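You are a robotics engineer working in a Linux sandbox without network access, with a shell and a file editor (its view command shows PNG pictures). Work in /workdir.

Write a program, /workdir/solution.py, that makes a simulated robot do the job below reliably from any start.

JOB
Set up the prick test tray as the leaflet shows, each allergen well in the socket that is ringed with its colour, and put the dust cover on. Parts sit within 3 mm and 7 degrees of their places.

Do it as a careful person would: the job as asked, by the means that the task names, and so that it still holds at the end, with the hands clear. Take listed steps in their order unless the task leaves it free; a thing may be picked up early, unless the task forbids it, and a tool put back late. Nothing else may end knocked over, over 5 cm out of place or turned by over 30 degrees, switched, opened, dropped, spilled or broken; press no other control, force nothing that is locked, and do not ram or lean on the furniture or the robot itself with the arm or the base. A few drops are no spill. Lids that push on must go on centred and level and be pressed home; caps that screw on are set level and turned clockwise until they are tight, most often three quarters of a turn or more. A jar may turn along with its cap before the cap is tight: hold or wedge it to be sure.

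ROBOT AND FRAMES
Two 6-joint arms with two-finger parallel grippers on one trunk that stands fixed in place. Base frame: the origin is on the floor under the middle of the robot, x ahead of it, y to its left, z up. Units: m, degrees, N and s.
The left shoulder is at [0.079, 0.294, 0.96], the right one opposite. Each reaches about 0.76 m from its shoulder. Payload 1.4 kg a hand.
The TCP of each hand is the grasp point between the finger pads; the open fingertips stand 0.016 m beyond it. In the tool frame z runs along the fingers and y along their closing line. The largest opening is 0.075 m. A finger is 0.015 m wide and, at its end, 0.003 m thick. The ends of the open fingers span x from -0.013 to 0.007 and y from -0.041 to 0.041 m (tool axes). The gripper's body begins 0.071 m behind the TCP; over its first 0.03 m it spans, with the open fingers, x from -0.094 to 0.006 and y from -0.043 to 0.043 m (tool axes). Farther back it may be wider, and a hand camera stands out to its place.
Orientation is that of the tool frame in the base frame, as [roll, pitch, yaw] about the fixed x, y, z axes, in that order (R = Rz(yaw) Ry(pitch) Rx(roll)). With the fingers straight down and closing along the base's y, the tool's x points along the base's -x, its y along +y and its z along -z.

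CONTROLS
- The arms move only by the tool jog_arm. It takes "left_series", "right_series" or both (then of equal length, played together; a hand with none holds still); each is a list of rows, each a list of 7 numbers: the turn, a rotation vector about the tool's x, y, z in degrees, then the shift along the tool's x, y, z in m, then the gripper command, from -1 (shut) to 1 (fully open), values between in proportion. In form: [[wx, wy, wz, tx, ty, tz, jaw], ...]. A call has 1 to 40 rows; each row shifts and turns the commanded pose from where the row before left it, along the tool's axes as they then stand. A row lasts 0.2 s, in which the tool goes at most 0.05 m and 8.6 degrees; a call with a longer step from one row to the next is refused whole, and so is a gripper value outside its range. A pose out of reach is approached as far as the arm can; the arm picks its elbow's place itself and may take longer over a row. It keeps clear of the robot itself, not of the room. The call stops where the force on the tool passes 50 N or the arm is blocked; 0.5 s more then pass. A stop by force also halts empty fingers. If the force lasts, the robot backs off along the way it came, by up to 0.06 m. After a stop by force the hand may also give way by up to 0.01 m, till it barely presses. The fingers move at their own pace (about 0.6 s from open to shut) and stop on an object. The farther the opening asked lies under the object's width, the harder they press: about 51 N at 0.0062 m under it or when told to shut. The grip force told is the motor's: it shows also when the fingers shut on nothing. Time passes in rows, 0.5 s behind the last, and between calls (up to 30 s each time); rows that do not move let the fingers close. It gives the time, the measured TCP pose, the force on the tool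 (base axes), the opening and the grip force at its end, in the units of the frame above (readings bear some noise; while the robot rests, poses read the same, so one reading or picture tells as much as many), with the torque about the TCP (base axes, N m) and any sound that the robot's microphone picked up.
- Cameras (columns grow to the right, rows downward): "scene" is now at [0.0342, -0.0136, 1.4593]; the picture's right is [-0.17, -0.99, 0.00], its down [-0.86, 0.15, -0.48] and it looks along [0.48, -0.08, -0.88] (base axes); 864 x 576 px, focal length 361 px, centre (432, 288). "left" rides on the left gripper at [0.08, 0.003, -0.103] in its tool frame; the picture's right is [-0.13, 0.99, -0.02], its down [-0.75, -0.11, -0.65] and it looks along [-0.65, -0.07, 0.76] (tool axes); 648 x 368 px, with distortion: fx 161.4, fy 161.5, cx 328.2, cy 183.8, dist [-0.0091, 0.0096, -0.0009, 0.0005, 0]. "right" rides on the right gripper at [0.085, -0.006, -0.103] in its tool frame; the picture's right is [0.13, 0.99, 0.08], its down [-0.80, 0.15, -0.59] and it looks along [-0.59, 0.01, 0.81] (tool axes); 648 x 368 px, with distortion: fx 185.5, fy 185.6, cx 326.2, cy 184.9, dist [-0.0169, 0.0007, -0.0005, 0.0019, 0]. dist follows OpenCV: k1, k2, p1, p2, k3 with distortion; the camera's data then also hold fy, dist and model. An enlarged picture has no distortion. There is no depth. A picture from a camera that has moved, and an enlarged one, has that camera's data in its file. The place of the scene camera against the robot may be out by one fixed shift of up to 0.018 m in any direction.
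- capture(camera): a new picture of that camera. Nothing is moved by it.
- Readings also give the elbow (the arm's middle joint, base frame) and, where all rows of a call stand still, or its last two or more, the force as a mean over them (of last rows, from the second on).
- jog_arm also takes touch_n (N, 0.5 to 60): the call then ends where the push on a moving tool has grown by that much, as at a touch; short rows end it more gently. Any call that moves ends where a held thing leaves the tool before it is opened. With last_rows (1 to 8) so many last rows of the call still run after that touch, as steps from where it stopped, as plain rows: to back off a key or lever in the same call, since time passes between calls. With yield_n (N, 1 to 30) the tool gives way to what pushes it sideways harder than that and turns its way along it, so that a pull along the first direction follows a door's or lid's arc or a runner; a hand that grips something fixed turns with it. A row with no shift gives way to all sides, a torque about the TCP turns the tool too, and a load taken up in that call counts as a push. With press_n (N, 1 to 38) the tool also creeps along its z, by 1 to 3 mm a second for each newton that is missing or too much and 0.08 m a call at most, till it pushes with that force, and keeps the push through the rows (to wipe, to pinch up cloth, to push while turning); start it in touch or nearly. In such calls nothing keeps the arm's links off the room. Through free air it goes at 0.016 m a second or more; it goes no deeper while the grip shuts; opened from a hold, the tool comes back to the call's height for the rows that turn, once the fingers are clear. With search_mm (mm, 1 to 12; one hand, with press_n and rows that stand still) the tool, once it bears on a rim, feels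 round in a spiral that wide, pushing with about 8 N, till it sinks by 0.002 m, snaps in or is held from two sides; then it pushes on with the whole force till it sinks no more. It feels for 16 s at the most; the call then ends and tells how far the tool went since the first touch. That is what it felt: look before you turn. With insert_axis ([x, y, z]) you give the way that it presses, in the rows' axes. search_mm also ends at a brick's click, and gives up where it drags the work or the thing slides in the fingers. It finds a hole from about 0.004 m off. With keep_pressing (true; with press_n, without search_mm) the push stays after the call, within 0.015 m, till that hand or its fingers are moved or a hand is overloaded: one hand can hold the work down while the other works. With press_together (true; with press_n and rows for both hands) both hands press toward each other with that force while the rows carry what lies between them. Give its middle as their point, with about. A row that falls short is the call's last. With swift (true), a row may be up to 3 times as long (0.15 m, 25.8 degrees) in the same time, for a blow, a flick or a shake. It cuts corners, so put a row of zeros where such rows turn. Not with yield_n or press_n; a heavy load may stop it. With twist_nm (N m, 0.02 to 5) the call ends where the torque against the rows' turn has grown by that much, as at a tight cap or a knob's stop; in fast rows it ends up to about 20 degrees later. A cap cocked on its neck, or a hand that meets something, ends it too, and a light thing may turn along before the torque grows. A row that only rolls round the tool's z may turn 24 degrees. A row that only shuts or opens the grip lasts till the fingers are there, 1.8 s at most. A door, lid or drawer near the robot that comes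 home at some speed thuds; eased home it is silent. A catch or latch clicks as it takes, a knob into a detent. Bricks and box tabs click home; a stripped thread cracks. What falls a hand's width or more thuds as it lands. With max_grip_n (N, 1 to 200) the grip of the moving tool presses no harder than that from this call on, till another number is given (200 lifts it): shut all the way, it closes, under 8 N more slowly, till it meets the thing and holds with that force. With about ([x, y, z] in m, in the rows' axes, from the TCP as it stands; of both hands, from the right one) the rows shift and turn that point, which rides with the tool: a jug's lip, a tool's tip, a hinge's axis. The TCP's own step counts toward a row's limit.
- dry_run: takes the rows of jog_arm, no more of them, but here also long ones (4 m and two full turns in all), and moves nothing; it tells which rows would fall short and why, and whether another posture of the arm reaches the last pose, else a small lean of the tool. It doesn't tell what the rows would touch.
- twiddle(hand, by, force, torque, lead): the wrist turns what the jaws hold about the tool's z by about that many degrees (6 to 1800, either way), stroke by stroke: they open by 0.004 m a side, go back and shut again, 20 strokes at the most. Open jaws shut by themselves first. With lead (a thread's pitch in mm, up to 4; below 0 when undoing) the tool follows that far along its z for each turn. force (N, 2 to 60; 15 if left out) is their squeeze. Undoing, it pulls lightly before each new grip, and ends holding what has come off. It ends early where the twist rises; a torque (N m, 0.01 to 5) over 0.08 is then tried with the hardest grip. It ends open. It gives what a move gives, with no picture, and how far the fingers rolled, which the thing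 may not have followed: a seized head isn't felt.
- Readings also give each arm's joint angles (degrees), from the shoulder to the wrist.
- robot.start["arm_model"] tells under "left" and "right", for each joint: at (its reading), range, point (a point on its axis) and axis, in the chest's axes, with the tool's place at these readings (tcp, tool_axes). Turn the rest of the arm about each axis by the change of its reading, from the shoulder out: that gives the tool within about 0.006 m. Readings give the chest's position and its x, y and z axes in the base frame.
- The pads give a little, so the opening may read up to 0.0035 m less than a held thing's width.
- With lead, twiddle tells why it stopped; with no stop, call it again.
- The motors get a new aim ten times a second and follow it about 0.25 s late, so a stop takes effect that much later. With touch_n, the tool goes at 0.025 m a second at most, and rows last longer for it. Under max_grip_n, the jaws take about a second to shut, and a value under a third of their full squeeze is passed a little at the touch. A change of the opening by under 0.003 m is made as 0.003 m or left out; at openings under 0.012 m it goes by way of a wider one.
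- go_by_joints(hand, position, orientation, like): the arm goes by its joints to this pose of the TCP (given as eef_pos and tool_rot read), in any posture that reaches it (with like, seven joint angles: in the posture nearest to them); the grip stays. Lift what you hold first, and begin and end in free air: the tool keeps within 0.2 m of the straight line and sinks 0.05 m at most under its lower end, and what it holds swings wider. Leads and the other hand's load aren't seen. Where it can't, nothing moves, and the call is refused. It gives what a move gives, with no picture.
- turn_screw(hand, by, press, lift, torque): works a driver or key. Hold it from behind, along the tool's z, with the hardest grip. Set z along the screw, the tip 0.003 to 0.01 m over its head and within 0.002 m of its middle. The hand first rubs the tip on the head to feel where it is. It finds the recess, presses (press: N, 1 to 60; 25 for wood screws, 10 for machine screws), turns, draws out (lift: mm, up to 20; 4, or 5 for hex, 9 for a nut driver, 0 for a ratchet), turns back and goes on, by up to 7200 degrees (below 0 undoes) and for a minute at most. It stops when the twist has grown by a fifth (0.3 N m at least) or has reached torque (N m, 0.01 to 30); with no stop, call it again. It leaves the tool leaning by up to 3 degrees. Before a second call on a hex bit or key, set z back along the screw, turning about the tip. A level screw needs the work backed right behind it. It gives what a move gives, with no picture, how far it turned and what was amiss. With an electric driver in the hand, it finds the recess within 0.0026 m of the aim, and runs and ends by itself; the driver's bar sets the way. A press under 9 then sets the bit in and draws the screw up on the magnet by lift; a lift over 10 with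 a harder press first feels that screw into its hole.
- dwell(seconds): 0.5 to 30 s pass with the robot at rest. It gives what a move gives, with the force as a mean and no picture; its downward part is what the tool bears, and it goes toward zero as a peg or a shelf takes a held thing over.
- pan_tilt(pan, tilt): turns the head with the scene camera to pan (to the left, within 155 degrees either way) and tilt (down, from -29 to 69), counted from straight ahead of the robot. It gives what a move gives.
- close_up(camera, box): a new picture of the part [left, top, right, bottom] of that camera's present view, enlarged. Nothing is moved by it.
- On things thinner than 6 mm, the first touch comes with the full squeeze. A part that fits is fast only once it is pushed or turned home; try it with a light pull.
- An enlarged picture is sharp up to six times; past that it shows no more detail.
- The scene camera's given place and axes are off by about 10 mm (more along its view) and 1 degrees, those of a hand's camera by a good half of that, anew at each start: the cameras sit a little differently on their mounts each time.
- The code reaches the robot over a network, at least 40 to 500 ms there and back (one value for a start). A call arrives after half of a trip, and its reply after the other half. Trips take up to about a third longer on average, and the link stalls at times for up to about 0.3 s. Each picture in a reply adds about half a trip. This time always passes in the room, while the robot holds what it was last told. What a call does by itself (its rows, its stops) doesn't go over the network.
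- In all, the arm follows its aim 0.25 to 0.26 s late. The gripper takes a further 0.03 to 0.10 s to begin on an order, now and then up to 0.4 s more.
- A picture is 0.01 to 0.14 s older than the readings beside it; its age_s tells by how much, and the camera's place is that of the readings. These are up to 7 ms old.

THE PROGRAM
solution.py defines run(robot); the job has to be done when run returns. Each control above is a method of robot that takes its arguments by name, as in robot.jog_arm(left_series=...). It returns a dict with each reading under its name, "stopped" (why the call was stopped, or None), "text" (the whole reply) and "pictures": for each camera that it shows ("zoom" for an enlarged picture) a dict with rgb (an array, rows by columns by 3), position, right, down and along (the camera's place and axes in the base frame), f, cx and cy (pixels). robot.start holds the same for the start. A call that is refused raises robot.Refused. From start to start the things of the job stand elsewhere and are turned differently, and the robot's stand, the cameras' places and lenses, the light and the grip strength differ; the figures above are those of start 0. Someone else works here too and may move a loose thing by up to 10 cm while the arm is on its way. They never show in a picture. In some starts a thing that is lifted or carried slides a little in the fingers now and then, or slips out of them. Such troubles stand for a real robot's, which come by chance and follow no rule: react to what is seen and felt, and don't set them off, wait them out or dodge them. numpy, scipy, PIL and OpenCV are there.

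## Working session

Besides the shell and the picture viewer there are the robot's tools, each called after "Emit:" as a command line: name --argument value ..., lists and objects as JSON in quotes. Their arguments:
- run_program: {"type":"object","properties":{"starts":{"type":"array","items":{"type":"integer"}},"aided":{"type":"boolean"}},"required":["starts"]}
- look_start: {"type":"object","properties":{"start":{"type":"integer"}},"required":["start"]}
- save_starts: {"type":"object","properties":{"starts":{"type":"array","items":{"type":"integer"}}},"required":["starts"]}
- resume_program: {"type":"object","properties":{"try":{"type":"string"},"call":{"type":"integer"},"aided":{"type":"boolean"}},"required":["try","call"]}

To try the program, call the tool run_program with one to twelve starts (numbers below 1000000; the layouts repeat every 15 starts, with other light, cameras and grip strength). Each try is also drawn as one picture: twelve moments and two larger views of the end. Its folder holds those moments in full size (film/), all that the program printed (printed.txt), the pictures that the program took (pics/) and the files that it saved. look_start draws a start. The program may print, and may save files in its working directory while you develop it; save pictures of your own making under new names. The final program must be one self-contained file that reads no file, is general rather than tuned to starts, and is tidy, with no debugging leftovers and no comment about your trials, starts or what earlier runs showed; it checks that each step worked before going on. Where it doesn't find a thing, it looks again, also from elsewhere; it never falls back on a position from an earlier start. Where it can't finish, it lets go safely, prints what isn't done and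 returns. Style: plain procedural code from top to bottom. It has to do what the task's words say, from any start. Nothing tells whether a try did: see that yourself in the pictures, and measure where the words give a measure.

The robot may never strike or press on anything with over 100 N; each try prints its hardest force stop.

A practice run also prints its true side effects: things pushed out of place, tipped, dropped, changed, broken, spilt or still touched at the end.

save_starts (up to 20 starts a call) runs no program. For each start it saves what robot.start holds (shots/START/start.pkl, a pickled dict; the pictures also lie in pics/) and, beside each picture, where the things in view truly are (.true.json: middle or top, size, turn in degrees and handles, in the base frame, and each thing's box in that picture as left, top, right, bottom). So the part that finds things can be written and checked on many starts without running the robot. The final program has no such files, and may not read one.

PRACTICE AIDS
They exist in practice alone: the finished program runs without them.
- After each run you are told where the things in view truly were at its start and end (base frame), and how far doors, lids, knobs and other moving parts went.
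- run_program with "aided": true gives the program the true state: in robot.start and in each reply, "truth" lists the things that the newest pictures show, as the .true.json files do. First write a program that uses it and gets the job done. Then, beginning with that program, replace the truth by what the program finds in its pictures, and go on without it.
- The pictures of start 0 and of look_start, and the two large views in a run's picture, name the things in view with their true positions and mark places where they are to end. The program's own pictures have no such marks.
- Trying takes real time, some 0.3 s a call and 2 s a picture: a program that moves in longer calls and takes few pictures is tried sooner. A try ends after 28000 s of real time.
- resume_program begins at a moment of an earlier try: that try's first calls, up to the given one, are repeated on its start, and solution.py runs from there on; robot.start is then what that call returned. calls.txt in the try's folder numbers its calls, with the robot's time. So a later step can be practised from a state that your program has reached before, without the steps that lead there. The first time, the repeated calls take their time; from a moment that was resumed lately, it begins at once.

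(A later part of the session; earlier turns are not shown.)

```bash
cd /workdir; cat src/75_sight.py src/85_find.py src/90_run.py
```

```text
# ---------------------------------------------------------------- looking from close by

# The turns about z, y and x by which a part that has fallen may lie askew.
ASKEW = dict(well=(range(0, 360, 18), [0], [4, 25, 45, 60, 75, 90, 105, 120, 135, 155, 176]),
             plate=(range(-24, 25, 4), [-6, 0, 6], [-14, -7, 0, 7, 14]),
             applicator=(range(0, 360, 15), [-25, 0, 25], [0, 20, 45, 70, 90, 110]),
             cover=(range(-24, 25, 4), [-6, 0, 6], [-21, -14, -7, 0, 7, 14, 21]))


def hand_blockers(cell, arm, *without):
    return hand_solids(arm, arm["gap"], true_tool(arm)) + solids_of(known_parts(cell, *without), opaque=True)


def tray_drift(cell, arm, view, part, place):
    """The small move from the tray's known pose to where the view shows it, behind the part at this place."""
    base, (least, swing) = assembly(cell), (0.3, 0.15) if part["kind"] == "cover" else (0.47, 0.6)
    blockers = hand_solids(arm, arm["gap"], true_tool(arm)) + solids_of([dict(part, pose=place)], opaque=True)
    last = arm["drift"] @ base["pose"]
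    found, score = locate([view], base, [last], blockers, 0.008, [0.15, 0.15, swing, 3, 3, 1.5])
    if score < least + 0.12:
        guesses = [shift(*place[:3, 3] + step) @ spin(yaw) @ shift(*-place[:3, 3]) @ last
                   for yaw in (0, -4, 4, -8, 8) for step in itertools.product((0, -0.006, 0.006), repeat=3)]
        other, rival = locate([view], base, guesses, blockers, 0.008, [0.15, 0.15, 0.6, 3, 3, 1.5])
        found, score = (other, rival) if rival > score + 0.08 else (found, score)
    moved = np.linalg.norm(corners_of(base, found) - corners_of(base), axis=1).max()
    cell["tray"]["doubtful"] = score < least or moved > 7 * MM
    if score < least:
        raise Mishap("the tray is not where it was")
    arm["drift"] = found @ inv(base["pose"])
    return arm["drift"]


def sight_resting(cell, arm, part, place, askew=False):
    """The pose of a resting part near this place, by a close-up from the hand; None if it is not there.

    With askew, it may be farther off and turned any way."""
    kind, reach = part["kind"], 0.045 if askew else 0.02
    view, blockers = hand_view(cell, arm, corners_of(part, place), reach), hand_blockers(cell, arm, part)
    lean = 6 if askew or tilt_of(place) > 1 else 0.5
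    view = teal_only(cell, view, part) if kind == "applicator" and lean > 1 else view
    if askew:
        turns = [spin(heading(place[:, 0]) + yaw) @ spin(pitch, (0, 1, 0)) @ spin(roll, (1, 0, 0))
                 for yaw, pitch, roll in itertools.product(*ASKEW[kind])]
    else:
        turns = [spin(k * SEARCH[kind]["yaw"] * 0.7) @ place for k in (0, -1, 1)]
        turns += [place @ END_OVER_END] * (kind == "well")
    guesses = [at_height(view, pose(t[:3, :3], place[:3, 3]), place[2, 3] + k * 0.28 * reach)
               for t in turns for k in (0, -1, 1)]
    starts = (t for t in slide(view, part, guesses, blockers, reach, SEARCH[kind]["grain"] * MM if askew else MM, 2)
              if not is_another(cell, view, part, t))
    slack, fits = [lean, lean, 0.1 if kind == "well" and lean < 1 else 10, 8, 8, 5], []
    for start in itertools.islice(starts, 16 if askew else 6):
        start = refine([view], part, start, blockers, slack, reach=2.5 * SEARCH[kind]["grain"] * MM)[0]
        found, score, colour = judged(view, part, start, blockers, slack)
        shown, whole = (len(visible_edges(part, found, view["eye"][:3, 3], solids)[0]) for solids in (blockers, []))
        fits.append((found, score * min(2 * shown / whole, 1), colour))
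    fits = [fit for fit in fits if kind != "well" or fit[0][2, 3] > floor_under(cell, fit[0][:3, 3]) - 5 * MM]
    best = max(fits, key=lambda fit: likeness(cell, part, fit), default=None)
    if best is None or likeness(cell, part, best) < (0.45 if askew else 0.35):
        return None
    found = best[0]
    if kind == "well" and end_on(view["eye"], found) > 0.3:
        return open_end_up(view, part, found)
    return found @ END_OVER_END if kind == "well" and found[:, 2] @ place[:, 2] < 0 else found


def end_on(eye, place):
    """How squarely the eye looks at one end of a well, from 0 to 1."""
    return abs(unit((eye - place)[:3, 3]) @ place[:3, 2])


def open_end_up(view, part, place):
    """The well's pose with z toward its open end. That end shows a dark bore, the other is all of one shade."""
    far, near = sorted([place, place @ END_OVER_END], key=lambda t: (inv(t) @ view["eye"])[2, 3])
    rings = (np.multiply.outer([3.4, 4.4, 5.5, 6.6], spokes(24)) + 19 * UP) * part["mm"]
    shades = np.log(sample(view["rgb"], project(view, apply(near, rings))).sum(2) + 10)
    return near if np.median(np.ptp(shades, axis=0)) > 0.3 else far


def sight_hold(cell, arm, target):
    """Measures how the part lies in the fingers. Gives the close-up, which also shows the target."""
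    part, tool = arm["held"], true_tool(arm)
    view = hand_view(cell, arm, np.vstack([corners_of(part, t) for t in (tool @ arm["hold"], target)]), 0.02)
    blockers = hand_blockers(cell, arm, part)
    place, score = refine([view], part, tool @ arm["hold"], blockers, [1, 1.5, 1, 1, 0.7, 1], tool[:3, :3])
    widest = 24 if score > 0.5 else 60
    guesses = [tool @ shift(*PAD) @ spin(a, (0, 1, 0)) @ shift(*-PAD) @ arm["hold"]
               for a in range(-widest, widest + 1, 4)]
    slid, rival = locate([view], part, guesses, blockers, 0.012, [3, 8, 3, 4, 1.5, 4], tool[:3, :3])
    place = slid if rival > score + 0.07 else place
    arm["hold"] = inv(tool) @ place
    return view


def sight_seated(cell, arm, part, seat):
    """Whether a close-up shows the part down in this seat, rather than off its middle or caught above it."""
    view, blockers = hand_view(cell, arm, corners_of(part, seat), 0.03), hand_blockers(cell, arm, part)
    drift = tray_drift(cell, arm, view, part, seat)
    place, score = refine([view], part, drift @ seat, blockers, [2, 2, 3, 1, 1, 0.4])
    raised = [shift(0, 0, z) @ drift @ seat for z in (0, 0.007, 0.014)]
    other, rival = locate([view], part, raised, blockers, 0.008, [3, 3, 3, 1, 1, 3])
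    place, score = (other, rival) if rival > score + 0.1 else (place, score)
    miss = corners_of(part, place) - corners_of(part, drift @ seat)
    good = score > 0.45 and np.linalg.norm(miss.mean(0)[:2]) < 2.2 * MM and np.abs(miss[:, 2]).max() < 4 * MM
    if good and tilt_of(open_end_up(view, part, place) if part["kind"] == "well" else place) < 6:
        part.update(pose=inv(drift) @ place, seated=True, doubtful=False)
    return part["seated"]


# ---------------------------------------------------------------- finding a part that is not as expected

# Places in the mat's frame round which the hands' cameras search, in millimetres.
LOOKOUTS = [(-110, 260), (110, 260), (110, 10), (-110, 10), (110, -240), (-110, -240)]


def look_at(cell, part, place, heights_over):
    """Takes a hand to where its camera has a clear view of the part at this pose. Gives that arm, or None."""
    pts, (low, high) = corners_of(part, place), heights_over
    top = np.r_[place[:2, 3], pts[:, 2].max()]
    draws = cell["chance"].uniform((-150, -15, -0.7 * high, -0.6 * high, low), (150, 45, 0.5 * high, 0.6 * high, high),
                                   (800, 5))
    tools = np.array([tool_pose(yaw, lean, top + pos) for yaw, lean, *pos in draws])
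    heights, others = height_map(cell, known_parts(cell), 0.045), solids_of(known_parts(cell, part))
    options = [(np.inf, None, None)]
    for arm in cell["arms"].values():
        good = tools[sees(arm, tools, pts)]
        for tool, cost in zip(good, tool_costs(cell, arm, good, arm["gap"], heights)):
            eye = tool @ arm["eye"]
            away = (eye - place)[:3, 3]
            cost += 20 * (hidden(eye[:3, 3], pts, others, -MM).mean() + np.linalg.norm(away)) - 6 * unit(away)[2]
            options.append((cost + arm["parked"] - 8 * min(end_on(eye, place), 0.6), arm, tool))
    _, arm, tool = min(options, key=lambda option: option[0])
    if arm:
        hover_over(cell, arm, tool, 0)
    return arm


def inspect(cell, part, place):
    """Whether a close look finds the part near this place. Notes how it lies, or that it sits in its seat."""
    part["pose"] = place
    for _ in range(3):
        arm = look_at(cell, part, part["pose"], (0.05, 0.12))
        part["pose"] = arm and sight_resting(cell, arm, part, part["pose"], askew=True)
        if part["pose"] is None:
            return False
        if part["kind"] != "well" or end_on(true_tool(arm) @ arm["eye"], part["pose"]) > 0.3:
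            break
    place, part["pose"] = part["pose"], None
    sunk = floor_under(cell, place[:3, 3]) + RESTS[part["kind"]][-1][1] * part["mm"] - place[2, 3]
    part.update(pose=shift(0, 0, sunk if 0 < sunk < 0.008 and tilt_of(place) > 45 else 0) @ place, doubtful=False)
    for seat in seats_of(cell, part):
        if np.linalg.norm((seat - place)[:3, 3]) < 0.012 and tilt_of(place) < 12:
            sight_seated(cell, arm, part, seat)
    return True


def searches(cell, part):
    """Views from above, each with its area: by the scene camera, ever wider, and then by the hands' cameras."""
    for border in (0.08, 0.2):
        yield overview(cell, border)
    for x, y in LOOKOUTS:
        middle = cell["mat"]["pose"] @ shift(x * MM, y * MM, 0)
        arm = look_at(cell, part, middle, (0.17, 0.22))
        if arm:
            area = area_round(middle[None, :3, 3], 0.15)
            yield mosaic(cell, arm["side"], true_tool(arm) @ arm["eye"], arm["balance"], area, 0.16), area


def find(cell, part):
    """Whether the part is found, where it was last believed to be or at a promising place in one of the searches."""
    if part["pose"] is not None and inspect(cell, part, part["pose"]):
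        return True
    tried = []
    for view, area in searches(cell, part):
        finds = [(promise(cell, part, fit), fit[0]) for fit in candidates(cell, view, part["kind"], area)
                 if all(np.linalg.norm((fit[0] - t)[:2, 3]) > 0.015 for t in tried)]
        for worth, place in sorted(finds, key=lambda item: -item[0])[:2]:
            if worth > 0.33:
                tried.append(place)
                if inspect(cell, part, place):
                    return True
    return False


# ---------------------------------------------------------------- the job

def name_of(part):
    return f"{part['colour']} well" if part["kind"] == "well" else part["kind"]


def attempt(cell, action, *arguments):
    """Runs the action and gives its result. If it goes wrong, tells why and gives None."""
    try:
        return action(cell, *arguments)
    except (Mishap, cell["robot"].Refused) as trouble:
        print(f"{cell['doing']}: {trouble}")
        return None


def advance(cell, part):
    """Brings the part one move nearer to its seat. Gives whether there is a further move to try."""
    if cell["tray"]["doubtful"]:
        overview(cell, 0.08)
    arm = holder(cell)
    if arm:
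        move = plan_move(cell, part) or plan_set_down(cell, arm)
    elif (part["pose"] is None or part["doubtful"]) and (not find(cell, part) or part["seated"]):
        move = None
    else:
        move = plan_move(cell, part) or plan_move(cell, part, TIGHT_OPENING) or plan_pick_up(cell, part)
        part["doubtful"] = True
        if move:
            take(cell, part, move)
    if move and "target" in move:
        put(cell, part, move)
    return bool(move) and not part["seated"]


def rise(cell):
    for arm in cell["arms"].values():
        if not arm["parked"]:
            set_aim(cell, arm, shift(0, 0, 0.008) @ arm["read"])
            lift(cell, arm, 0.04)


def empty_hand(cell, arm):
    """Puts what the hand holds on a free place of the mat, or else straight down."""
    move = plan_set_down(cell, arm)
    if move:
        attempt(cell, hover_over, arm, move["target"] @ inv(arm["hold"]), 0.04)
    if arm["held"]:
        attempt(cell, touch_down, arm, landing(cell, arm["held"], true_tool(arm) @ arm["hold"]))
    if arm["held"]:
        let_go(cell, arm, true_tool(arm) @ arm["hold"])


def seat_part(cell, part):
    cell["doing"] = name_of(part)
    for _ in range(8):
        more = attempt(cell, advance, part)
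        if more is None:
            attempt(cell, rise)
        elif not more:
            break
    if holder(cell):
        attempt(cell, empty_hand, holder(cell))


def do_step(cell, parts):
    """Seats the parts of one step of the leaflet. Gives whether a look from above then shows them all in place."""
    for _ in range(3):
        for part in parts:
            if not part["seated"]:
                seat_part(cell, part)
        attempt(cell, survey, parts)
        if all(part["seated"] for part in parts):
            return True
    return False


def get_ready(cell):
    """Measures the robot and finds the kit. Gives the leaflet's steps, each with its parts."""
    for arm in cell["arms"].values():
        park(cell, arm)
    find_tray(cell)
    calibrate(cell)
    wells = [make_part("well", cell["scale"], None, colour) for colour in cell["tray"]["colour"]]
    plate, *applicators, cover = (make_part(kind, cell["scale"], None)
                                  for kind in ["plate"] + ["applicator"] * 5 + ["cover"])
    cell["parts"] = [*wells, plate, *applicators, cover]
    survey(cell)
    if plate["pose"] is not None:
        cell["obstacles"] = [make_part("spacers", cell["scale"], plate["pose"])]
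    return {"back row": wells[:5], "front row": wells[5:], "guide plate": [plate], "applicators": applicators,
            "dust cover": [cover]}


def run(robot):
    cell = dict(robot=robot, lenses=robot.start["pictures"], arms={side: make_arm(robot.start, side) for side in SIDES},
                parts=[], obstacles=[], leaflet=180, chance=np.random.default_rng(0), doing="getting ready")
    steps = attempt(cell, get_ready) or attempt(cell, get_ready)
    left = list(steps or ["the whole job"])
    while steps and left and do_step(cell, steps[left[0]]):
        left.pop(0)
    for arm in cell["arms"].values():
        attempt(cell, park, arm)
    if steps and left:
        print("Not seated:", ", ".join(name_of(part) for part in steps[left[0]] if not part["seated"]))
    print("Not done: " + ", ".join(left) if left else "The tray is set up and covered.")
```

```bash
cd /workdir; cat src/50_survey.py src/30_vision.py
```

```text
# ---------------------------------------------------------------- finding things with the scene camera

WORK_AREA = np.array([(0.13, -0.55), (0.78, 0.6)])
BENCH_GUESS = 0.77
LYING, END_OVER_END = spin(90, (0, 1, 0)), spin(180, (1, 0, 0))
# The ways in which a thing can rest: its tilt, its height over the floor, the turn after which it looks alike.
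RESTS = dict(well=[(np.eye(4), 19, 1), (LYING, 10, 180)], plate=[(np.eye(4), 17.9, 180)],
             applicator=[(np.eye(4), 0, 180), (spin(90, (1, 0, 0)), 4.8, 360)], cover=[(np.eye(4), 0, 180)])
# How to search for it: at which level over the mat, in which steps of yaw, in tiles of which size and at which
# grain (in millimetres), how many finds to examine, and the slack of their fit.
SEARCH = dict(well=dict(level=19, yaw=15, tile=80, grain=0.9, count=70, slack=[0.2, 0.2, 10, 5, 5, 0.2]),
              plate=dict(level=18, yaw=3, tile=300, grain=2.2, count=3, slack=[3, 3, 5, 10, 10, 5]),
              applicator=dict(level=26, yaw=12, tile=160, grain=1.2, count=12, slack=[3, 3, 10, 5, 5, 0.5]),
              cover=dict(level=0, yaw=4, tile=110, grain=2.5, count=4, slack=[0.1, 0.1, 5, 10, 10, 0.1]))


def enlarged(cell, camera, eye, pts):
    """A close-up of the points, from a camera that is believed to have the pose eye."""
    lens = cell["lenses"][camera]
    size = np.array(lens["rgb"].shape[1::-1])
    local = apply(inv(eye), pts)
    flat = local[:, :2] / np.maximum(local[:, 2:], 0.02)
    flat *= 1 + lens.get("dist", [0])[0] * np.minimum((flat * flat).sum(1, keepdims=True), 3)
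    uv = np.clip(flat * lens["f"] + (lens["cx"], lens["cy"]), 0, size)
    half = size / 2 * np.clip((np.ptp(uv, axis=0) / size).max(), 1 / 6, 1)
    middle = np.clip((uv.min(0) + uv.max(0)) / 2, half, size - half)
    box = [int(v) for v in np.round(np.r_[middle - half, middle + half])]
    return cell["robot"].close_up(camera=camera, box=box)["pictures"]["zoom"]


def from_above(views, area, height, grain):
    """The views of one camera joined into the picture that it would take looking straight down."""
    place = views[0]["eye"][:3, 3]
    size = tuple(int(v) for v in (area[1] - area[0])[::-1] / grain)
    out = dict(eye=pose([(0, -1, 0), (-1, 0, 0), (0, 0, -1)], place), f=(place[2] - height) / grain,
               centre=(area[1] - place[:2])[::-1] / grain)
    square = np.c_[area.mean(0) + spokes(4)[:, :2] * 0.1, np.full(4, height)]
    total = np.full((*size[::-1], 4), 1e-3, np.float32)
    for view in views:
        warp = cv2.getPerspectiveTransform(*(project(v, square).astype(np.float32) for v in (view, out)))
        fade = np.outer(*(np.bartlett(n) for n in view["rgb"].shape[:2])).astype(np.float32)[..., None] ** 2 * 1e4
        total += cv2.warpPerspective(np.dstack([view["rgb"] * fade, fade]), warp, size)
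    return dict(out, rgb=total[..., :3] / total[..., 3:])


def ring_points(radius, count=12):
    return np.array([spokes(count) * radius + (x, y, 0) for x, y in SOCKETS])


def spot_tray(view):
    """Looks for two rows of five coloured rings on a grey block. Gives a score, the size and the pose."""
    grain = 2 * MM
    flat = from_above([view], WORK_AREA, BENCH_GUESS, grain)
    tint = chroma(flat["rgb"])
    vivid = np.minimum(np.linalg.norm(tint - cv2.GaussianBlur(tint, (0, 0), 15 * MM / grain), axis=2), 0.5)
    grid = np.dstack(np.meshgrid(*[np.arange(56, -57, -1) * grain / MM] * 2, indexing="ij"))
    found = []
    for yaw, size in itertools.product(range(-45, 46, 3), np.arange(0.84, 1.1, 0.04)):
        x, y = np.moveaxis(np.abs(grid @ spin(yaw)[:2, :2]) / size, -1, 0)
        block = (x < 46) & (y < 90)
        ring = np.exp(-((np.hypot(x - 20, (y + 18) % 36 - 18) - 13.5) / 2.5) ** 2)
        pattern = ((ring - ring[block].mean()) * block / ring[block].sum()).astype(np.float32)
        _, score, _, corner = cv2.minMaxLoc(cv2.matchTemplate(vivid, pattern, cv2.TM_CCORR))
        found.append((score, size, shift(*on_level(flat, np.add(corner, 56), BENCH_GUESS)) @ spin(yaw)))
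    return max(found, key=lambda item: item[0])


def white_balance(view, tray, place):
    """The gains that make the top of the tray a neutral light grey."""
    spots = np.array([(x, y, 0) for x in (-42, 0, 42) for y in (-54, -18, 18, 54)]) * tray["mm"]
    return 190 / np.maximum(np.median(sample(view["rgb"], project(view, apply(place, spots))), axis=0), 20)


def colour_distance(rgb, reference):
    """How unlike two colours are; shade counts less than hue."""
    a, b = chroma(rgb), chroma(reference)
    vivid = np.minimum(np.linalg.norm(a, axis=-1), np.linalg.norm(b, axis=-1))
    shade = np.log((np.mean(rgb, axis=-1) + 15) / (np.mean(reference, axis=-1) + 15))
    return np.hypot(np.linalg.norm(a - b, axis=-1) / (1 + vivid), 0.35 * shade)


def ring_colours(view, tray):
    """The name of each socket's colour, with the colour as seen, in the order of the sockets."""
    seen = np.median(sample(view["rgb"], project(view, apply(tray["pose"], ring_points(14.2) * tray["mm"]))), axis=1)
    unlike = colour_distance(seen[:, None], 1.3 * np.array(list(WELL_COLOURS.values()))[None])
    return {list(WELL_COLOURS)[k]: rgb for k, rgb in zip(linear_sum_assignment(unlike ** 2)[1], seen)}


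def floor_under(cell, point):
    """The height of the bench at this place, or of the mat or the large part that lies there."""
    tops = [cell["mat"]["pose"][2, 3] - MAT_THICKNESS]
    for part in [cell["mat"]] + [p for p in known_parts(cell) if p["kind"] in ("tray", "rack", "plate", "cover")]:
        local, corner = apply(inv(part["pose"]), point), part["corners"][0].max(0)
        if (np.abs(local[:2]) < corner[:2]).all():
            tops.append(apply(part["pose"], np.r_[local[:2], corner[2]])[2])
    return max(tops)


def at_height(view, place, height):
    """The pose moved along its line of sight to this height."""
    return pose(place[:3, :3], on_level(view, project(view, place[:3, 3]), height))


def at_rest(cell, view, part, place):
    rise = RESTS[part["kind"]][int(tilt_of(place) > 45)][1] * part["mm"]
    return at_height(view, place, floor_under(cell, place[:3, 3]) + rise)


def scan(cell, view, part, area, blockers):
    """The likeliest distinct places of the part in an area of the picture from above, a few poses for each."""
    search, eye = SEARCH[part["kind"]], view["eye"][:3, 3]
    tile, level = search["tile"] * MM, cell["mat"]["pose"][2, 3] + search["level"] * MM
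    turns = [spin(yaw) @ tilt for tilt, _, span in RESTS[part["kind"]] for yaw in range(0, span, search["yaw"])]
    xs, ys = (np.linspace(low, high, 2 * int((high - low) / tile) + 3)[1::2] for low, high in area.T)
    guesses = [shift(x, y, level) @ t for x in xs for y in ys for t in turns]
    groups = []
    for place in slide(view, part, guesses, [], 0.55 * tile, search["grain"] * MM, 3)[:40 * search["count"]]:
        near = [group for group in groups if np.linalg.norm((group[0] - place)[:2, 3]) < 17 * MM]
        if near:
            near[0].append(place)
        elif len(groups) < search["count"]:
            if not hidden(eye, at_rest(cell, view, part, place)[None, :3, 3] + 12 * MM * UP, blockers, 0)[0]:
                groups.append([place])
    return [group[:3] for group in groups]


def well_colour(view, part, place, blockers):
    """The colour of a well's wall beside its label, and how evenly the wall shows it."""
    wall = np.vstack([spokes(16) * 9.5 + UP * z for z in (-14, -10, 9, 12, 15, 17.5)]) * part["mm"]
    eye = apply(inv(place), view["eye"][:3, 3])
    facing = (unit(wall * (1, 1, 0)) @ unit(eye * (1, 1, 0)) > 0.5) | (wall[:, 2] > 17 * part["mm"]) & (eye[2] > 0)
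    pts = apply(place, wall[facing])
    pts = pts[~hidden(view["eye"][:3, 3], pts, blockers, 0)]
    if len(pts) < 6:
        return np.array(GREY, float), 0.0
    seen = sample(view["rgb"], project(view, pts))
    colour = np.median(seen, axis=0)
    return colour, float((colour_distance(seen, colour) < 0.22).mean())


def teal_only(cell, view, part):
    """The view with everything turned grey, but for what has the applicators' colour and is no other applicator."""
    red, green, blue = np.moveaxis(np.log(view["rgb"] + 8), -1, 0)
    share = np.clip(np.minimum(np.minimum(green, blue) - red - 0.33, 0.28 - np.abs(green - blue)) / 0.12, 0, 1)
    for other in [p for p in known_parts(cell, part) if p["kind"] == "applicator"]:
        for corners in other["corners"]:
            grown = apply(other["pose"], corners + 2 * MM * np.sign(corners - corners.mean(0)))
            cv2.fillConvexPoly(share, cv2.convexHull(project(view, grown).astype(np.int32)), 0)
    return dict(view, rgb=150 + (view["rgb"] - 150) * share[..., None])


def candidates(cell, view, kind, area):
    """Where in the area an unknown thing of this shape rests: the pose, score and colour of each find."""
    part, search, blockers, found = make_part(kind, cell["scale"], None), SEARCH[kind], scene_blockers(cell), []
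    view = teal_only(cell, view, part) if kind == "applicator" else view
    for group in scan(cell, view, part, area, blockers):
        if kind == "well":
            group += [pose(pos=group[0][:3, 3])] + [place @ END_OVER_END for place in group if tilt_of(place) > 45]
        fits = [judged(view, part, at_rest(cell, view, part, place), blockers, search["slack"],
                       2.5 * search["grain"] * MM) for place in group]
        found.append(max(fits, key=lambda fit: fit[1]))
    return [fit for fit in found if not is_another(cell, view, part, fit[0])]


def is_another(cell, view, part, place):
    """Whether the view shows another known part of this kind at that place."""
    others = [p["pose"] for p in known_parts(cell, part) if p["kind"] == part["kind"]]
    return any(np.linalg.norm((at_height(view, place, t[2, 3]) - t)[:3, 3]) < 7 * MM for t in others)


def judged(view, part, place, blockers, slack, reach=2.5 * MM):
    place, score = refine([view], part, place, blockers, slack, reach=reach)
    colour, even = well_colour(view, part, place, blockers) if part["kind"] == "well" else (None, 1)
    return place, score * (0.5 + even / 2), colour


def likeness(cell, part, fit):
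    """How well a find passes for this very part. The more light falls on a well, the more it looks like its ring."""
    _, score, colour = fit
    if colour is None:
        return score
    shades = np.linspace(WELL_COLOURS[part["colour"]], cell["tray"]["colour"][part["colour"]], 5)
    return score + 0.1 - colour_distance(colour, shades).min()


def known_parts(cell, *without):
    return [p for p in [cell["tray"], cell["rack"], *cell["obstacles"], *cell["parts"]]
            if p["pose"] is not None and all(p is not other for other in without)]


def area_round(pts, border):
    return np.array([pts[:, :2].min(0) - border, pts[:, :2].max(0) + border])


def mosaic(cell, camera, eye, balance, area, tile):
    """Close-ups of the area, joined into one picture from above."""
    height, counts = cell["mat"]["pose"][2, 3], np.ceil((area[1] - area[0]) / tile).astype(int)
    half = (area[1] - area[0]) / counts / 2
    tiles = [block_corners(*area[0] + half * (2 * np.array(k) + 1), *half, height, height + 0.04)
             for k in np.ndindex(*counts)]
    views = [make_view(enlarged(cell, camera, eye, corners), eye, balance) for corners in tiles]
    return from_above(views, area + [(-0.01, -0.02), (0.04, 0.02)], height, 0.6 * MM)


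def assembly(cell):
    """The tray and what sits in it, as one shape."""
    tray = cell["tray"]
    edges, solids = [tray["edges"]], list(tray["solids"])
    for part in [p for p in cell["parts"] if p["seated"] and p["kind"] != "cover"]:
        local, rows = inv(tray["pose"]) @ part["pose"], part["edges"].copy()
        rows[:, :12] = (rows[:, :12].reshape(-1, 3) @ local[:3, :3].T).reshape(-1, 12)
        rows[:, :3] += local[:3, 3]
        edges.append(rows)
        solids += [placed(planes, local) for planes in part["solids"]]
    return dict(tray, edges=np.vstack(edges), solids=solids)


def move_of(view, shape, least):
    """How a large thing has been pushed over the mat, by a view from above; not at all if too little of it shows."""
    guesses = [shape["pose"] @ spin(yaw) for yaw in range(-30, 31, 2)]
    place, score = locate([view], shape, guesses, [], 0.1, [0.01, 0.01, 3, 5, 5, 0.01], grain=1.5 * MM)
    return place @ inv(shape["pose"]) if score > least else np.eye(4)


def overview(cell, border):
    """Parks the arms, pictures the mat with a border round it and notes where the tray and the rack stand now.

    Gives the view and its area."""
    for arm in cell["arms"].values():
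        park(cell, arm)
    area = area_round(corners_of(cell["mat"]), border)
    area[0, 0] = max(area[0, 0], WORK_AREA[0, 0])
    view = cell["last_view"] = mosaic(cell, "scene", cell["eye"], cell["balance"], area, (0.32, 0.31))
    cell.setdefault("first_view", view)
    cell["rack"]["pose"] = move_of(view, cell["rack"], 0.4) @ cell["rack"]["pose"]
    move = move_of(view, assembly(cell), 0.3)
    for part in [cell["tray"]] + [p for p in cell["parts"] if p["seated"]]:
        part.update(pose=move @ part["pose"], doubtful=False)
    return view, area


def leaflet_foot(view, mat):
    """How far behind the mat's middle the leaflet rises from the bench: the first long edge beyond the mat."""
    back, left = np.meshgrid(np.arange(178, 225, 0.5), np.arange(-150, 180, 5), indexing="ij")
    bench = np.dstack([back * mat["mm"], left * mat["mm"], np.full_like(back, -MAT_THICKNESS)])
    light = np.log(sample(view["rgb"], project(view, apply(mat["pose"], bench))).sum(2) + 1)
    steps = np.abs(np.median(light[2:] - light[:-2], axis=1))
    return back[1 + np.argmax(np.r_[steps, 1] > 0.025), 0]


def scene_blockers(cell, *without):
    """What can hide a part from the scene camera: the other parts, the robot's stand and the leaflet."""
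    leaflet = apply(cell["mat"]["pose"], block_corners(cell["leaflet"] + 208, -215, 200, 485, -10, 55) * cell["mat"]["mm"])
    return solids_of(known_parts(cell, *without), opaque=True) + [planes_of(block_corners(*STAND)), planes_of(leaflet)]


def novelty(cell, part, place):
    """How much of the part at this pose lies where the scene looks different now than it did at first."""
    pts, views = apply(place, 0.8 * surface_points(part)), (cell["first_view"], cell["last_view"])
    then, now = (sample(view["rgb"], project(view, pts)) for view in views)
    covered = np.all([inside(view, project(view, pts)) for view in views], axis=0)
    return (covered & (np.abs(np.log((now + 15) / (then + 15))).max(1) > 0.12)).mean()


def promise(cell, part, fit):
    """How likely a find is the missing part: it should look like it, and have come there since the job began."""
    return likeness(cell, part, fit) + 0.4 * novelty(cell, part, fit[0])


def survey(cell, fresh=()):
    """Checks the loose and the freshly seated parts' places from above, and searches for those that are missing."""
    view, area = overview(cell, 0.08)
    mat = cell["mat"]
    place, score = locate([view], mat, [mat["pose"]], scene_blockers(cell), 0.008, [0.01, 0.01, 1, 5, 5, 0.01])
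    mat["pose"] = place if score > 0.5 else mat["pose"]
    cell["leaflet"] = leaflet_foot(view, mat)
    for part in [p for p in cell["parts"] if p["pose"] is not None]:
        fit = judged(view, part, part["pose"], scene_blockers(cell, part), SEARCH[part["kind"]]["slack"])
        if likeness(cell, part, fit) < 0.35 and (not part["seated"] or any(part is p for p in fresh)):
            part.update(pose=part["pose"] if part["seated"] else None, seated=False, doubtful=True)
    for kind in ("plate", "cover", "applicator", "well"):
        wanted = [p for p in cell["parts"] if p["kind"] == kind and p["pose"] is None]
        if wanted:
            finds = candidates(cell, view, kind, area)
            worth = np.array([[promise(cell, part, find) for find in finds] for part in wanted])
            for i, k in zip(*linear_sum_assignment(-worth)):
                if worth[i, k] > 0.3:
                    wanted[i]["pose"] = finds[k][0]
                    wanted[i]["doubtful"] |= bool(tilt_of(finds[k][0]) > 20 or worth[i, k] < 0.5)


# ---------------------------------------------------------------- fitting shapes to pictures

def camera_pose(pic):
    u, _, vt = np.linalg.svd(np.array([pic["right"], pic["down"], pic["along"]]).T)
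    return pose(u @ vt, pic["position"])


def make_view(pic, eye, balance=1.0):
    """A white-balanced picture together with the pose from which it is believed to be taken."""
    rgb = cv2.GaussianBlur(pic["rgb"].astype(np.float32), (0, 0), 0.8) * np.float32(balance)
    return dict(rgb=rgb, eye=eye, f=pic["f"], centre=np.array([pic["cx"], pic["cy"]]) - 0.5)


def project(view, pts):
    local = apply(inv(view["eye"]), pts)
    return view["f"] * local[..., :2] / np.maximum(local[..., 2:], 0.01) + view["centre"]


def rays(view, uv):
    flat = (np.asarray(uv) - view["centre"]) / view["f"]
    return np.concatenate([flat, np.ones_like(flat[..., :1])], -1) @ view["eye"][:3, :3].T


def on_level(view, uv, height):
    way = rays(view, uv)
    return view["eye"][:3, 3] + way * (height - view["eye"][2, 3]) / way[..., 2:]


def pixel_size(view, point):
    return max(apply(inv(view["eye"]), point)[2], 0.03) / view["f"]


def sample(image, uv):
    uv = np.asarray(uv, np.float32)
    grid = uv if uv.ndim == 3 else uv[:, None]
    out = cv2.remap(image, grid[..., 0], grid[..., 1], cv2.INTER_LINEAR, borderMode=cv2.BORDER_REPLICATE)
    return out if uv.ndim == 3 else out[:, 0]


def inside(view, uv, border=3):
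    return ((uv > border) & (uv < np.array(view["rgb"].shape[1::-1]) - 1 - border)).all(-1)


def outline(view, part, place, blockers):
    """The part's visible edge samples: points, pixels, outward normals in the picture, hues."""
    pts, tangents, outward, hues = visible_edges(part, place, view["eye"][:3, 3], blockers)
    uv = project(view, pts)
    normals = unit(project(view, pts + 1e-5 * tangents) - uv)[:, ::-1] * [-1, 1]
    normals[((project(view, pts + 1e-5 * outward) - uv) * normals).sum(1) < 0] *= -1
    keep = inside(view, uv)
    return pts[keep], uv[keep], normals[keep], hues[keep]


def find_edges(view, uv, normals, hues, reach):
    """For each sample, the distance in pixels to the likeliest edge along its normal, and its strength."""
    step = max(0.5, reach / 16)
    steps = np.arange(-reach - step, reach + 1.5 * step, step)
    line = uv[:, None] + steps[:, None] * normals[:, None]
    across, along = normals[:, None], normals[:, None, ::-1] * [-1, 1]
    inner, outer = (sum(sample(view["rgb"], line + side * across + k * along) for k in (-1.5, 0, 1.5)) / 3
                    for side in (-0.8, 0.8))
    level = (inner + outer).mean(1, keepdims=True) / 2 + 25
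    strength = np.linalg.norm((outer - inner) / level, axis=2)
    slant = np.linalg.norm((sample(view["rgb"], line + 1.6 * along) - sample(view["rgb"], line - 1.6 * along))
                           / level, axis=2) / 2
    coloured = np.linalg.norm(hues, axis=1, keepdims=True) > 0.3
    match = (hue_of(sample(view["rgb"], line - 2.5 * across)) * unit(hues)[:, None]).sum(2)
    worth = np.maximum(strength - slant, 0) * np.where(coloured, np.clip(1.6 * match, 0.15, 1), 1)
    peak = (strength[:, 1:-1] >= strength[:, :-2]) & (strength[:, 1:-1] > strength[:, 2:])
    worth = worth[:, 1:-1] * peak
    best = np.argmax(np.sqrt(worth) * np.exp(-0.7 * (steps[1:-1] / reach) ** 2), 1)
    row = np.arange(len(uv))
    a, b, c = (strength[row, best + k] for k in range(3))
    return steps[best + 1] + step * np.clip((a - c) / (2 * (a - 2 * b + c) - 1e-9), -1, 1), worth[row, best]


def edge_planes(view, part, place, blockers, reach):
    """Each edge sample should lie in the plane through the eye and the edge found for it.

    Rows: point, plane normal, plane offset, tolerance, weight."""
    pts, uv, normals, hues = outline(view, part, place, blockers)
    if len(pts) == 0:
        return np.zeros((0, 9))
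    size = pixel_size(view, pts.mean(0))
    found, worth = find_edges(view, uv, normals, hues, max(reach / size, 2.0))
    uv = uv + found[:, None] * normals
    planes = unit(np.cross(rays(view, uv), rays(view, uv + normals[:, ::-1] * [-1, 1])))
    tolerance = np.full(len(pts), np.hypot(0.45 * size, 0.15 * MM))
    return np.c_[pts, planes, planes @ view["eye"][:3, 3], tolerance, np.clip((worth - 0.008) / 0.03, 0, 1)]


def refine(views, part, place, blockers, slack, axes=np.eye(3), prior=None, reach=2.5 * MM):
    """Pulls the pose onto the edges in the views. Gives the pose and the share of its edges that are met.

    slack: how far the pose may be from the prior, in degrees about and millimetres along the given axes."""
    prior = place if prior is None else prior
    stiff = np.kron(np.eye(2), axes.T) / np.r_[np.radians(slack[:3]), np.array(slack[3:]) * MM][:, None]
    stiff = 6 * stiff.T @ stiff
    for share in (1, 0.8, 0.5, 0.4, 0.4):
        rows = np.vstack([edge_planes(view, part, place, blockers, max(reach * share, MM)) for view in views])
        if len(rows) < 12:
            return place, 0.0
        local, planes, (height, tolerance, weight) = apply(inv(place), rows[:, :3]), rows[:, 3:6], rows[:, 6:].T
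        for width in (4, 3, 2, 1.5, 1.5):
            pts = apply(place, local)
            miss = ((pts * planes).sum(1) - height) / tolerance
            slope = np.c_[np.cross(pts - place[:3, 3], planes), planes] / tolerance[:, None]
            trust = weight / (1 + (miss / max(1.5, width * share * 1.5)) ** 2) ** 2
            place = nudged(place, np.linalg.solve((slope.T * trust) @ slope + stiff,
                                                  -(slope.T * trust) @ miss + stiff @ offset(place, prior)))
    return place, float((weight * np.exp(-(miss / 2.5) ** 2)).sum() / (len(rows) + 8))


def features(rgb):
    """Edge direction (as a doubled angle, so without sign) and hue at each pixel."""
    level = np.log(rgb + 25)
    gx, gy = (cv2.Sobel(level, cv2.CV_32F, *order) / 8 for order in ((1, 0), (0, 1)))
    doubled = np.stack([(gx * gx - gy * gy).sum(2), 2 * (gx * gy).sum(2)], -1)
    doubled /= (gx * gx + gy * gy).sum(2)[..., None] + 0.0008
    return np.dstack([cv2.GaussianBlur(doubled, (0, 0), 0.8), hue_of(rgb)]).astype(np.float32)


def stencil(uv, normals, hues):
    """The features that edge samples expect, as a small picture, with the pixel of its top left corner."""
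    corner = np.floor(uv.min(0)).astype(int) - 3
    out = np.zeros((*(np.ceil(uv.max(0)).astype(int) + 4 - corner)[::-1], 4), np.float32)
    x, y = np.round(uv - corner).astype(int).T
    np.add.at(out[..., :2], (y, x), np.c_[normals[:, 0] ** 2 - normals[:, 1] ** 2, 2 * normals.prod(1)])
    x, y = np.round(uv - 1.5 * normals - corner).astype(int).T
    np.add.at(out[..., 2:], (y, x), 0.6 * hues)
    return out / (len(uv) + 20), corner


def slide(view, part, guesses, blockers, reach, grain=1.0 * MM, peaks=1):
    """Slides the outline of each guessed pose over the picture. Gives the best places of each, best first."""
    size = pixel_size(view, guesses[0][:3, 3])
    zoom = min(1.0, size / grain)
    field = features(cv2.resize(view["rgb"], None, fx=zoom, fy=zoom, interpolation=cv2.INTER_AREA))
    span = int(reach / size * zoom) + 1
    field = np.pad(field, ((span + 6, span + 6), (span + 6, span + 6), (0, 0)))
    found = []
    for guess in guesses:
        pts, uv, normals, hues = outline(view, part, guess, blockers)
        if len(pts) < 12:
            continue
        shape, (x, y) = stencil((uv + 0.5) * zoom - 0.5 + 6, normals, hues)
        window = field[y:y + shape.shape[0] + 2 * span, x:x + shape.shape[1] + 2 * span]
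        scores = cv2.matchTemplate(window, shape, cv2.TM_CCORR)
        tops = np.argwhere(scores == cv2.dilate(scores, np.ones((9, 9))))
        for top in tops[np.argsort(-scores[tuple(tops.T)])[:peaks]]:
            step = view["eye"][:3, :2] @ (top[::-1] - span) / zoom * pixel_size(view, pts.mean(0))
            found.append((scores[tuple(top)], shift(*step) @ guess))
    return [place for _, place in sorted(found, key=lambda item: -item[0])]


def locate(views, part, guesses, blockers, reach, slack, axes=np.eye(3), tries=3, grain=1.0 * MM):
    """The best fit near any of the guessed poses, and its share of edges met."""
    starts = slide(views[0], part, guesses, blockers, reach, grain)[:tries]
    fits = [refine(views, part, start, blockers, slack, axes, reach=2.5 * grain) for start in starts]
    return max(fits, key=lambda fit: fit[1], default=(guesses[0], 0.0))
```

```bash
cd /workdir/dev; cat rp.py w1.py a1.py hooks.py fault.py plan.py
```

```text
"""replay helpers: R=Run('013_start3'); R.call(i) re-executes snapshot at call count i with recorded replies"""
import lib,zlib,os
from lib import *
class Refused(Exception): pass
class Run:
    def __init__(s,name):
        s.d='/workdir/runs/'+name;s.L=pickle.load(open(s.d+'/log.pkl','rb'));s.calls=s.L['calls'];s.Refused=Refused
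        s.lenses={k:dict(p,rgb=s.rgb('000_'+k)) for k,p in s.L['start']['pictures'].items()}
        F=sorted([os.path.basename(f)[:-4] for f in glob.glob(s.d+'/pics/*.png') if not os.path.basename(f).startswith('000')],key=lambda f:int(f.split('_')[0]))
        N=[i+1 for i,(_,_,r) in enumerate(s.calls) if r for c in r['pictures']];assert len(N)==len(F),(len(N),len(F));s.file=dict(zip(N,F))
    def rgb(s,n): return cv2.imread(s.d+'/pics/'+n+'.png')[...,::-1].copy()
    def __getattr__(s,name):
        if name.startswith('__'): raise AttributeError
        def f(**k):
            while s.calls[s.n][0]!=name: s.n+=1
            r=dict(s.calls[s.n][2]);s.n+=1
            r['pictures']={c:dict(p,rgb=s.rgb(s.file[s.n])) for c,p in r['pictures'].items()};return r
        return f
    def snaps(s,name): return [n for n,f,_ in s.L['snaps'] if f==name]
    def args(s,n,name):
        a,k=pickle.loads(zlib.decompress([b for m,f,b in s.L['snaps'] if f==name and m<=n][-1]));s.n=[m for m,f,b in s.L['snaps'] if f==name and m<=n][-1]
        a[0].update(robot=s,lenses=s.lenses);s.kw=k
        c=a[0]
        for m in c['arms'].values(): m['errors']=np.r_[m['errors'],0,0,0][:27];m.setdefault('drift',np.eye(4))
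        for p in c['parts']+[c['tray'],c['rack']]:
            q=make_part(p['kind'],c['scale'],None,p['colour']);p.update({k:q[k] for k in q if k not in('pose','seated','doubtful')})
        return a
V=[]
_hv=lib.hand_view
def hv(*a,**k):
    v=_hv(*a,**k);V.append(v);return v
lib.hand_view=hv
def mm(a,b):
    d=offset(a,b);return np.r_[d[3:]*1000,np.degrees(d[:3])].round(1)
def label(im,t):
    cv2.putText(im,str(t),(4,22),0,.7,(0,0,0),4);cv2.putText(im,str(t),(4,22),0,.7,(0,255,255),1);return im
from rp import *
import re
ims=[];C=[]
for d in sys.argv[1:]:
    R=Run(d);L=R.L['lines'];o=[]
    for i,l in enumerate(L):
        if 'FAULT' in l and l.split()[2] not in('plate','applicator','cover'):
            m=[m for m in L[i:] if 'INSPECT' in m][0];n=int(m.split()[0]);k=[j for j,x in enumerate(L[i:]) if ' seated' in x or 'Not seated' in x][0]
            o.append('%s %d-%s bad%d'%(l.split()[2],n,L[i+k].split()[0],sum('does not lie' in x for x in L[i:i+k])))
            if o[-1].endswith('bad0'): continue
            a=R.args(n-1,'sight_resting');V.clear();r=sight_resting(*a,**R.kw);im=overlay(V[0],[dict(a[2],pose=a[3] if r is None else r)],1)
            h=300;im=cv2.resize(im,(int(im.shape[1]*h/im.shape[0]),h));x=max(0,im.shape[1]//2-210);q=np.zeros((h,420,3),np.uint8);im=im[:,x:x+420];q[:,:im.shape[1]]=im;ims.append(label(q,'%s:%d %s %s'%(d[9:],n,l.split()[2],'-' if r is None else m.split()[2][5:])))
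    print(d[9:],o)
sheet(ims,'/tmp/a.png',4,360)
from rp import *
ims=[];S=[];oj=lib.judged
def j(*a,**k):
    r=oj(*a,**k);S.append((r[1],r[0],a[0]));return r
lib.judged=j
for w in sys.argv[1:]:
    if '_' in w: R=Run(w);nm=w[9:];continue
    n=int(w);a=R.args(n-1,'sight_resting');V.clear();S.clear();t=time.time();r=sight_resting(*a,**R.kw)
    s,T,v=max(S,key=lambda x:x[0]) if S else (0,a[3],V[0])
    im=overlay(dict(v,rgb=(v['rgb']*2+V[0]['rgb'])/3),[dict(a[2],pose=T)],1);c=project(v,T[:3,3]);h=int(.05/pixel_size(v,T[:3,3]))
    im=cv2.resize(cv2.getRectSubPix(im,(2*h,2*h),tuple(map(float,c))),(280,280));ims.append(label(im,'%s:%d %.2f t%d %.0fs'%(nm,n,s,tilt_of(T),time.time()-t)))
sheet(ims,'/tmp/a.png',5,280)


# ======== development hooks
import pickle, time, traceback, copy
_L = dict(calls=[], snaps=[], lines=[], n=0)
np.set_printoptions(precision=1, suppress=True, linewidth=220)
def _dump():
    open('log.txt', 'w').write('\n'.join(_L['lines']) + '\n'); pickle.dump(_L, open('log.pkl', 'wb'))
def _note(*a):
    _L['lines'].append('%4d ' % _L['n'] + ' '.join(('%.2f' % x) if isinstance(x, (float, np.floating)) else str(x) for x in a))
def _strip(r):
    r = dict(r); r['pictures'] = {k: {a: b for a, b in p.items() if a != 'rgb'} for k, p in (r.get('pictures') or {}).items()}
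    return r
class _Proxy:
    def __init__(s, robot): s._r = robot; s.start = robot.start; s.Refused = robot.Refused
    def __getattr__(s, name):
        def f(**k):
            _L['n'] += 1
            if _L['n'] > _L.get('limit', 850): raise SystemError('call limit')
            try: r = getattr(s._r, name)(**k)
            except s.Refused as e:
                _L['calls'].append((name, k, None)); _note('REFUSED', name, str(e)[:200]); raise
            _L['calls'].append((name, k, _strip(r)))
            if r.get('stopped') and 'it sank' not in r['stopped']: _note('STOP', str(r['stopped'])[:150])
            for ln in r['text'].split('\n'):
                if any(w in ln.lower() for w in ('sound', 'thud', 'click', 'out of reach')): _note('SOUND', ln[:150])
            return r
        return f
def _o(a, b):
    d = offset(a, b); return np.r_[d[3:] * 1000, np.degrees(d[:3])]
def _tp(T):
    y = T[:3, 1]; psi = heading(y) - 90; f = spin(psi)[:3, 0]
    return '%d/%d' % (wrapped(psi), round(np.degrees(np.arctan2(T[:3, 2] @ f, -T[2, 2]))))
def _nm(p): return (p['colour'] if p['kind'] == 'well' else p['kind'])
def _wrap(name, before=None, after=None, snap=False):
    if name not in globals(): return
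    f = globals()[name]
    def g(*a, **k):
        if snap and not _L.get('replay'):
            c = a[0]; keep = {q: c.pop(q) for q in ('robot', 'lenses', 'first_view', 'last_view') if q in c}; b = list(a)
            _L['snaps'].append((_L['n'], name, __import__('zlib').compress(pickle.dumps((b, k)), 1))); c.update(keep)
        ctx = before(*a, **k) if before else None
        t = time.process_time(); r = f(*a, **k); _L['dt'] = time.process_time() - t
        if after:
            try: after(r, ctx, *a, **k)
            except Exception as e: _note('hook', name, repr(e))
        return r
    globals()[name] = g
_S = []
def _F(arm):
    for n, k, r in _L['calls'][::-1]:
        if r and arm['side'] + '_force' in r: return np.array(r[arm['side'] + '_force'])
def _sc():
    d = {}
    for k, s in _S: d[k] = max(d.get(k, 0), s)
    return ' '.join('%s=%.2f' % (k[:4], s) for k, s in d.items())
_wrap('refine', after=lambda r, c, views, part, *a, **k: _S.append((part['kind'], r[1])))
_clear = lambda *a, **k: _S.clear()
_wrap('calibrate', after=lambda r, c, cell: _note('cal scale', cell['scale'], cell['tray']['pose'][:3, 3] * 1000, list(cell['tray']['colour']) == list(WELL_COLOURS), [(a['mount'] - a['eye'])[:3, 3] * 1000 for a in cell['arms'].values()]))
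_wrap('survey', snap=True, before=lambda cell, *a, **k: [p['pose'] for p in cell['parts']], after=lambda r, c, cell, *a, **k: _note('survey', _L['dt'], [(_nm(p)[:4], None if p['pose'] is None else str((p['pose'][:3, 3] * 1000).round()) + 't%d' % round(tilt_of(p['pose']))) for p, o in zip(cell['parts'], c) if p['pose'] is not o or o is None]))
def _mv(m): return 'NOPLAN' if m is None else '%s %s>%s w%d c%.1f %s' % (m['arm']['side'], 'held' if m.get('source') is None else _tp(m['source'] @ m['grasp']['tool']), _tp(m['target'] @ m['grasp']['tool']), m['grasp']['width'] * 1000, m['grasp']['cost'], '' if m['final'] else 'stopover t%d' % round(tilt_of(m['target'])))
def _clock(): return [r['clock'] for n, k, r in _L['calls'] if r and 'clock' in r][-1]
def _truth(p, t):
    nm = dict(well='well', plate='plate', applicator='applicator', cover='cover')[p['kind']]
    for n, k, r in _L['calls'][::-1][:1]:
        c = [x for x in (r or {}).get('truth') or [] if nm in x['name'] and 'centre' in x]
        if c:
            x = min(c, key=lambda x: np.linalg.norm(x['centre'] - t[:3, 3])); return 'TRUE %s t%s' % ((np.array(x['centre']) * 1000).round(), x.get('tilt'))
    return ''
_wrap('plan_move', snap=True, after=lambda m, c, cell, p, *a, **k: _note('==', _nm(p), _mv(m), _L['dt'], 't=%d' % _clock()))
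_wrap('plan_pick_up', snap=True, after=lambda m, c, cell, p: _note('== PICKUP', m and (m['arm']['side'], _tp(m['source'] @ m['grasp']['tool']), m['grasp']['width'])))
_wrap('plan_set_down', snap=True, after=lambda m, c, cell, arm: _note('== SETDOWN', _mv(m), _L['dt']))
_wrap('candidates', after=lambda r, c, cell, view, kind, area: len(_L['calls']) > 70 and _note('  candidates', kind, len(r), _L['dt']))
_wrap('approach', before=lambda *a, **k: _L['n'], after=lambda r, n, cell, arm, tool, *a, **k: _note('  approach x%d' % (_L['n'] - n), _o(tool, true_tool(arm)), 'F', _F(arm)))
_wrap('lower', after=lambda r, n, cell, arm, tool, *a, **k: _note('  lower', _o(tool, true_tool(arm)), 'F', _F(arm)))
_wrap('lift', before=lambda cell, arm, *a, **k: true_tool(arm), after=lambda r, t, cell, arm, *a, **k: _note('  lift', _o(t, true_tool(arm)), 'gap', arm['gap'] * 1000))
_wrap('set_aim', before=lambda cell, arm, aim: (arm['read'], _clock() if _L['n'] else 0), after=lambda r, c, cell, arm, aim: aim[2, 3] != 1.0 and _note('  set_aim', _o(c[0], aim), '->', _o(c[0], arm['read']), _F(arm), _clock() - c[1]))
_wrap('set_gap', after=lambda r, n, cell, arm, gap, **k: gap == 0 and _note('  grip', arm['gap'] * 1000, 'F', _F(arm)))
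_wrap('sight_resting', snap=True, before=_clear, after=lambda r, c, cell, arm, part, place, askew=False: _note('  INSPECT' if askew else '  resting', _sc(), None if r is None else _o(place, r), *([] if not askew else [arm['side'], (place if r is None else r)[:3, 3] * 1000, 't%d' % tilt_of(place if r is None else r), _truth(part, place if r is None else r)])))

_wrap('sight_hold', snap=True, before=lambda cell, arm, *a: (_S.clear(), arm['hold'])[1], after=lambda r, h, cell, arm, target, *a: _note('  hold', _sc(), 'dhold', _o(h, arm['hold'])))
def _add(*a): _note(*a); l = _L['lines'].pop(); _L['lines'][-1] += l[4:]
_wrap('tray_drift', before=_clear, after=lambda r, c, cell, arm, view, part, place: (_add if arm['held'] else _note)(_sc(), 'drift', _o(place, r @ place)[[0, 1, 2, 5]]))
_wrap('miss_of', after=lambda r, c, cell, arm, view, seat: _add('miss', _o(arm['drift'] @ seat, true_tool(arm) @ arm['hold'])))
_wrap('move_of', before=_clear, after=lambda r, c, v, p, l: _note('follow', _sc(), _o(p['pose'], r @ p['pose'])[[0, 1, 5]]))
_wrap('sight_seated', snap=True, before=_clear, after=lambda r, c, cell, arm, part, target, *a: _note('  seated' if r else '  NOT SEATED', _sc(), _o(target, part['pose'])))
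_wrap('feel_for_seat', before=lambda cell, arm, *a: (true_tool(arm), [r['clock'] for n, k, r in _L['calls'] if r and 'clock' in r][-1]), after=lambda r, c, cell, arm, *a: _note('  FEEL', _o(c[0], true_tool(arm)), _F(arm), 't', _L['calls'][-1][2]['clock'] - c[1], ''))
_print = print
def print(*a): _note('PRINT', *a)
_wrap('inspect', snap=True); _wrap('take', snap=True); _wrap('put', snap=True); _wrap('find', snap=True); _wrap('overview', snap=True)
_wrap('seat_part', after=lambda *a: _dump())
_run = run
def run(robot):
    t = time.time(); _L['start'] = _strip(robot.start)
    try: _run(_Proxy(robot))
    except Exception: _note(traceback.format_exc()); _print(traceback.format_exc()[-200:])
    _dump()
    _print([l[11:60] for l in _L['lines'] if 'PRINT' in l][:8], 'calls', _L['n'], 'real', round(time.time() - t), 'cpu', round(time.process_time()), 'MB', __import__('resource').getrusage(0).ru_maxrss >> 10)

# ======== practice only: the fingers are opened on the way, to try the recovery from drops
_L['limit'] = 1100
_FA = dict(plan=dict(PLAN), rng=None, count=0, now=None)
_drive, _lift, _take = drive, lift, take
def take(cell, part, move):
    if _FA['rng'] is None: _FA['rng'] = np.random.default_rng(int(cell['lenses']['scene']['rgb'].sum()))
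    k, rng = part['kind'], _FA['rng']; left = sum(p['kind'] == k and not p['seated'] for p in cell['parts'])
    _FA['now'] = None
    if not part.get('fell') and rng.random() < _FA['plan'].get(k, 0) / left:
        _FA['now'] = rng.choice(WHEN); _FA['plan'][k] -= 1; part['fell'] = True
    return _take(cell, part, move)
def drive(cell, arm, aims, *a, **k):
    if arm['held'] and _FA['now'] is not None:
        _FA['now'] -= 1
        if _FA['now'] < 0:
            _FA['now'] = None; n = int(_FA['rng'].integers(len(aims) // 3, len(aims))) + 1
            _drive(cell, arm, list(aims)[:n], *a, **k)
            part, arm['held'] = arm['held'], None
            _note('FAULT', _nm(part), (true_tool(arm) @ arm['hold'])[:3, 3] * 1000)
            set_gap(cell, arm, arm['width'] + 0.008); arm['jaw'] = -1.0; _drive(cell, arm, [arm['aim']] * 2)
            arm['held'] = part; aims = [arm['aim']]
    return _drive(cell, arm, aims, *a, **k)

PLAN = dict(well=2, plate=0.5, applicator=1, cover=0.5); WHEN = [0, 1, 1, 1, 2, 3]
```

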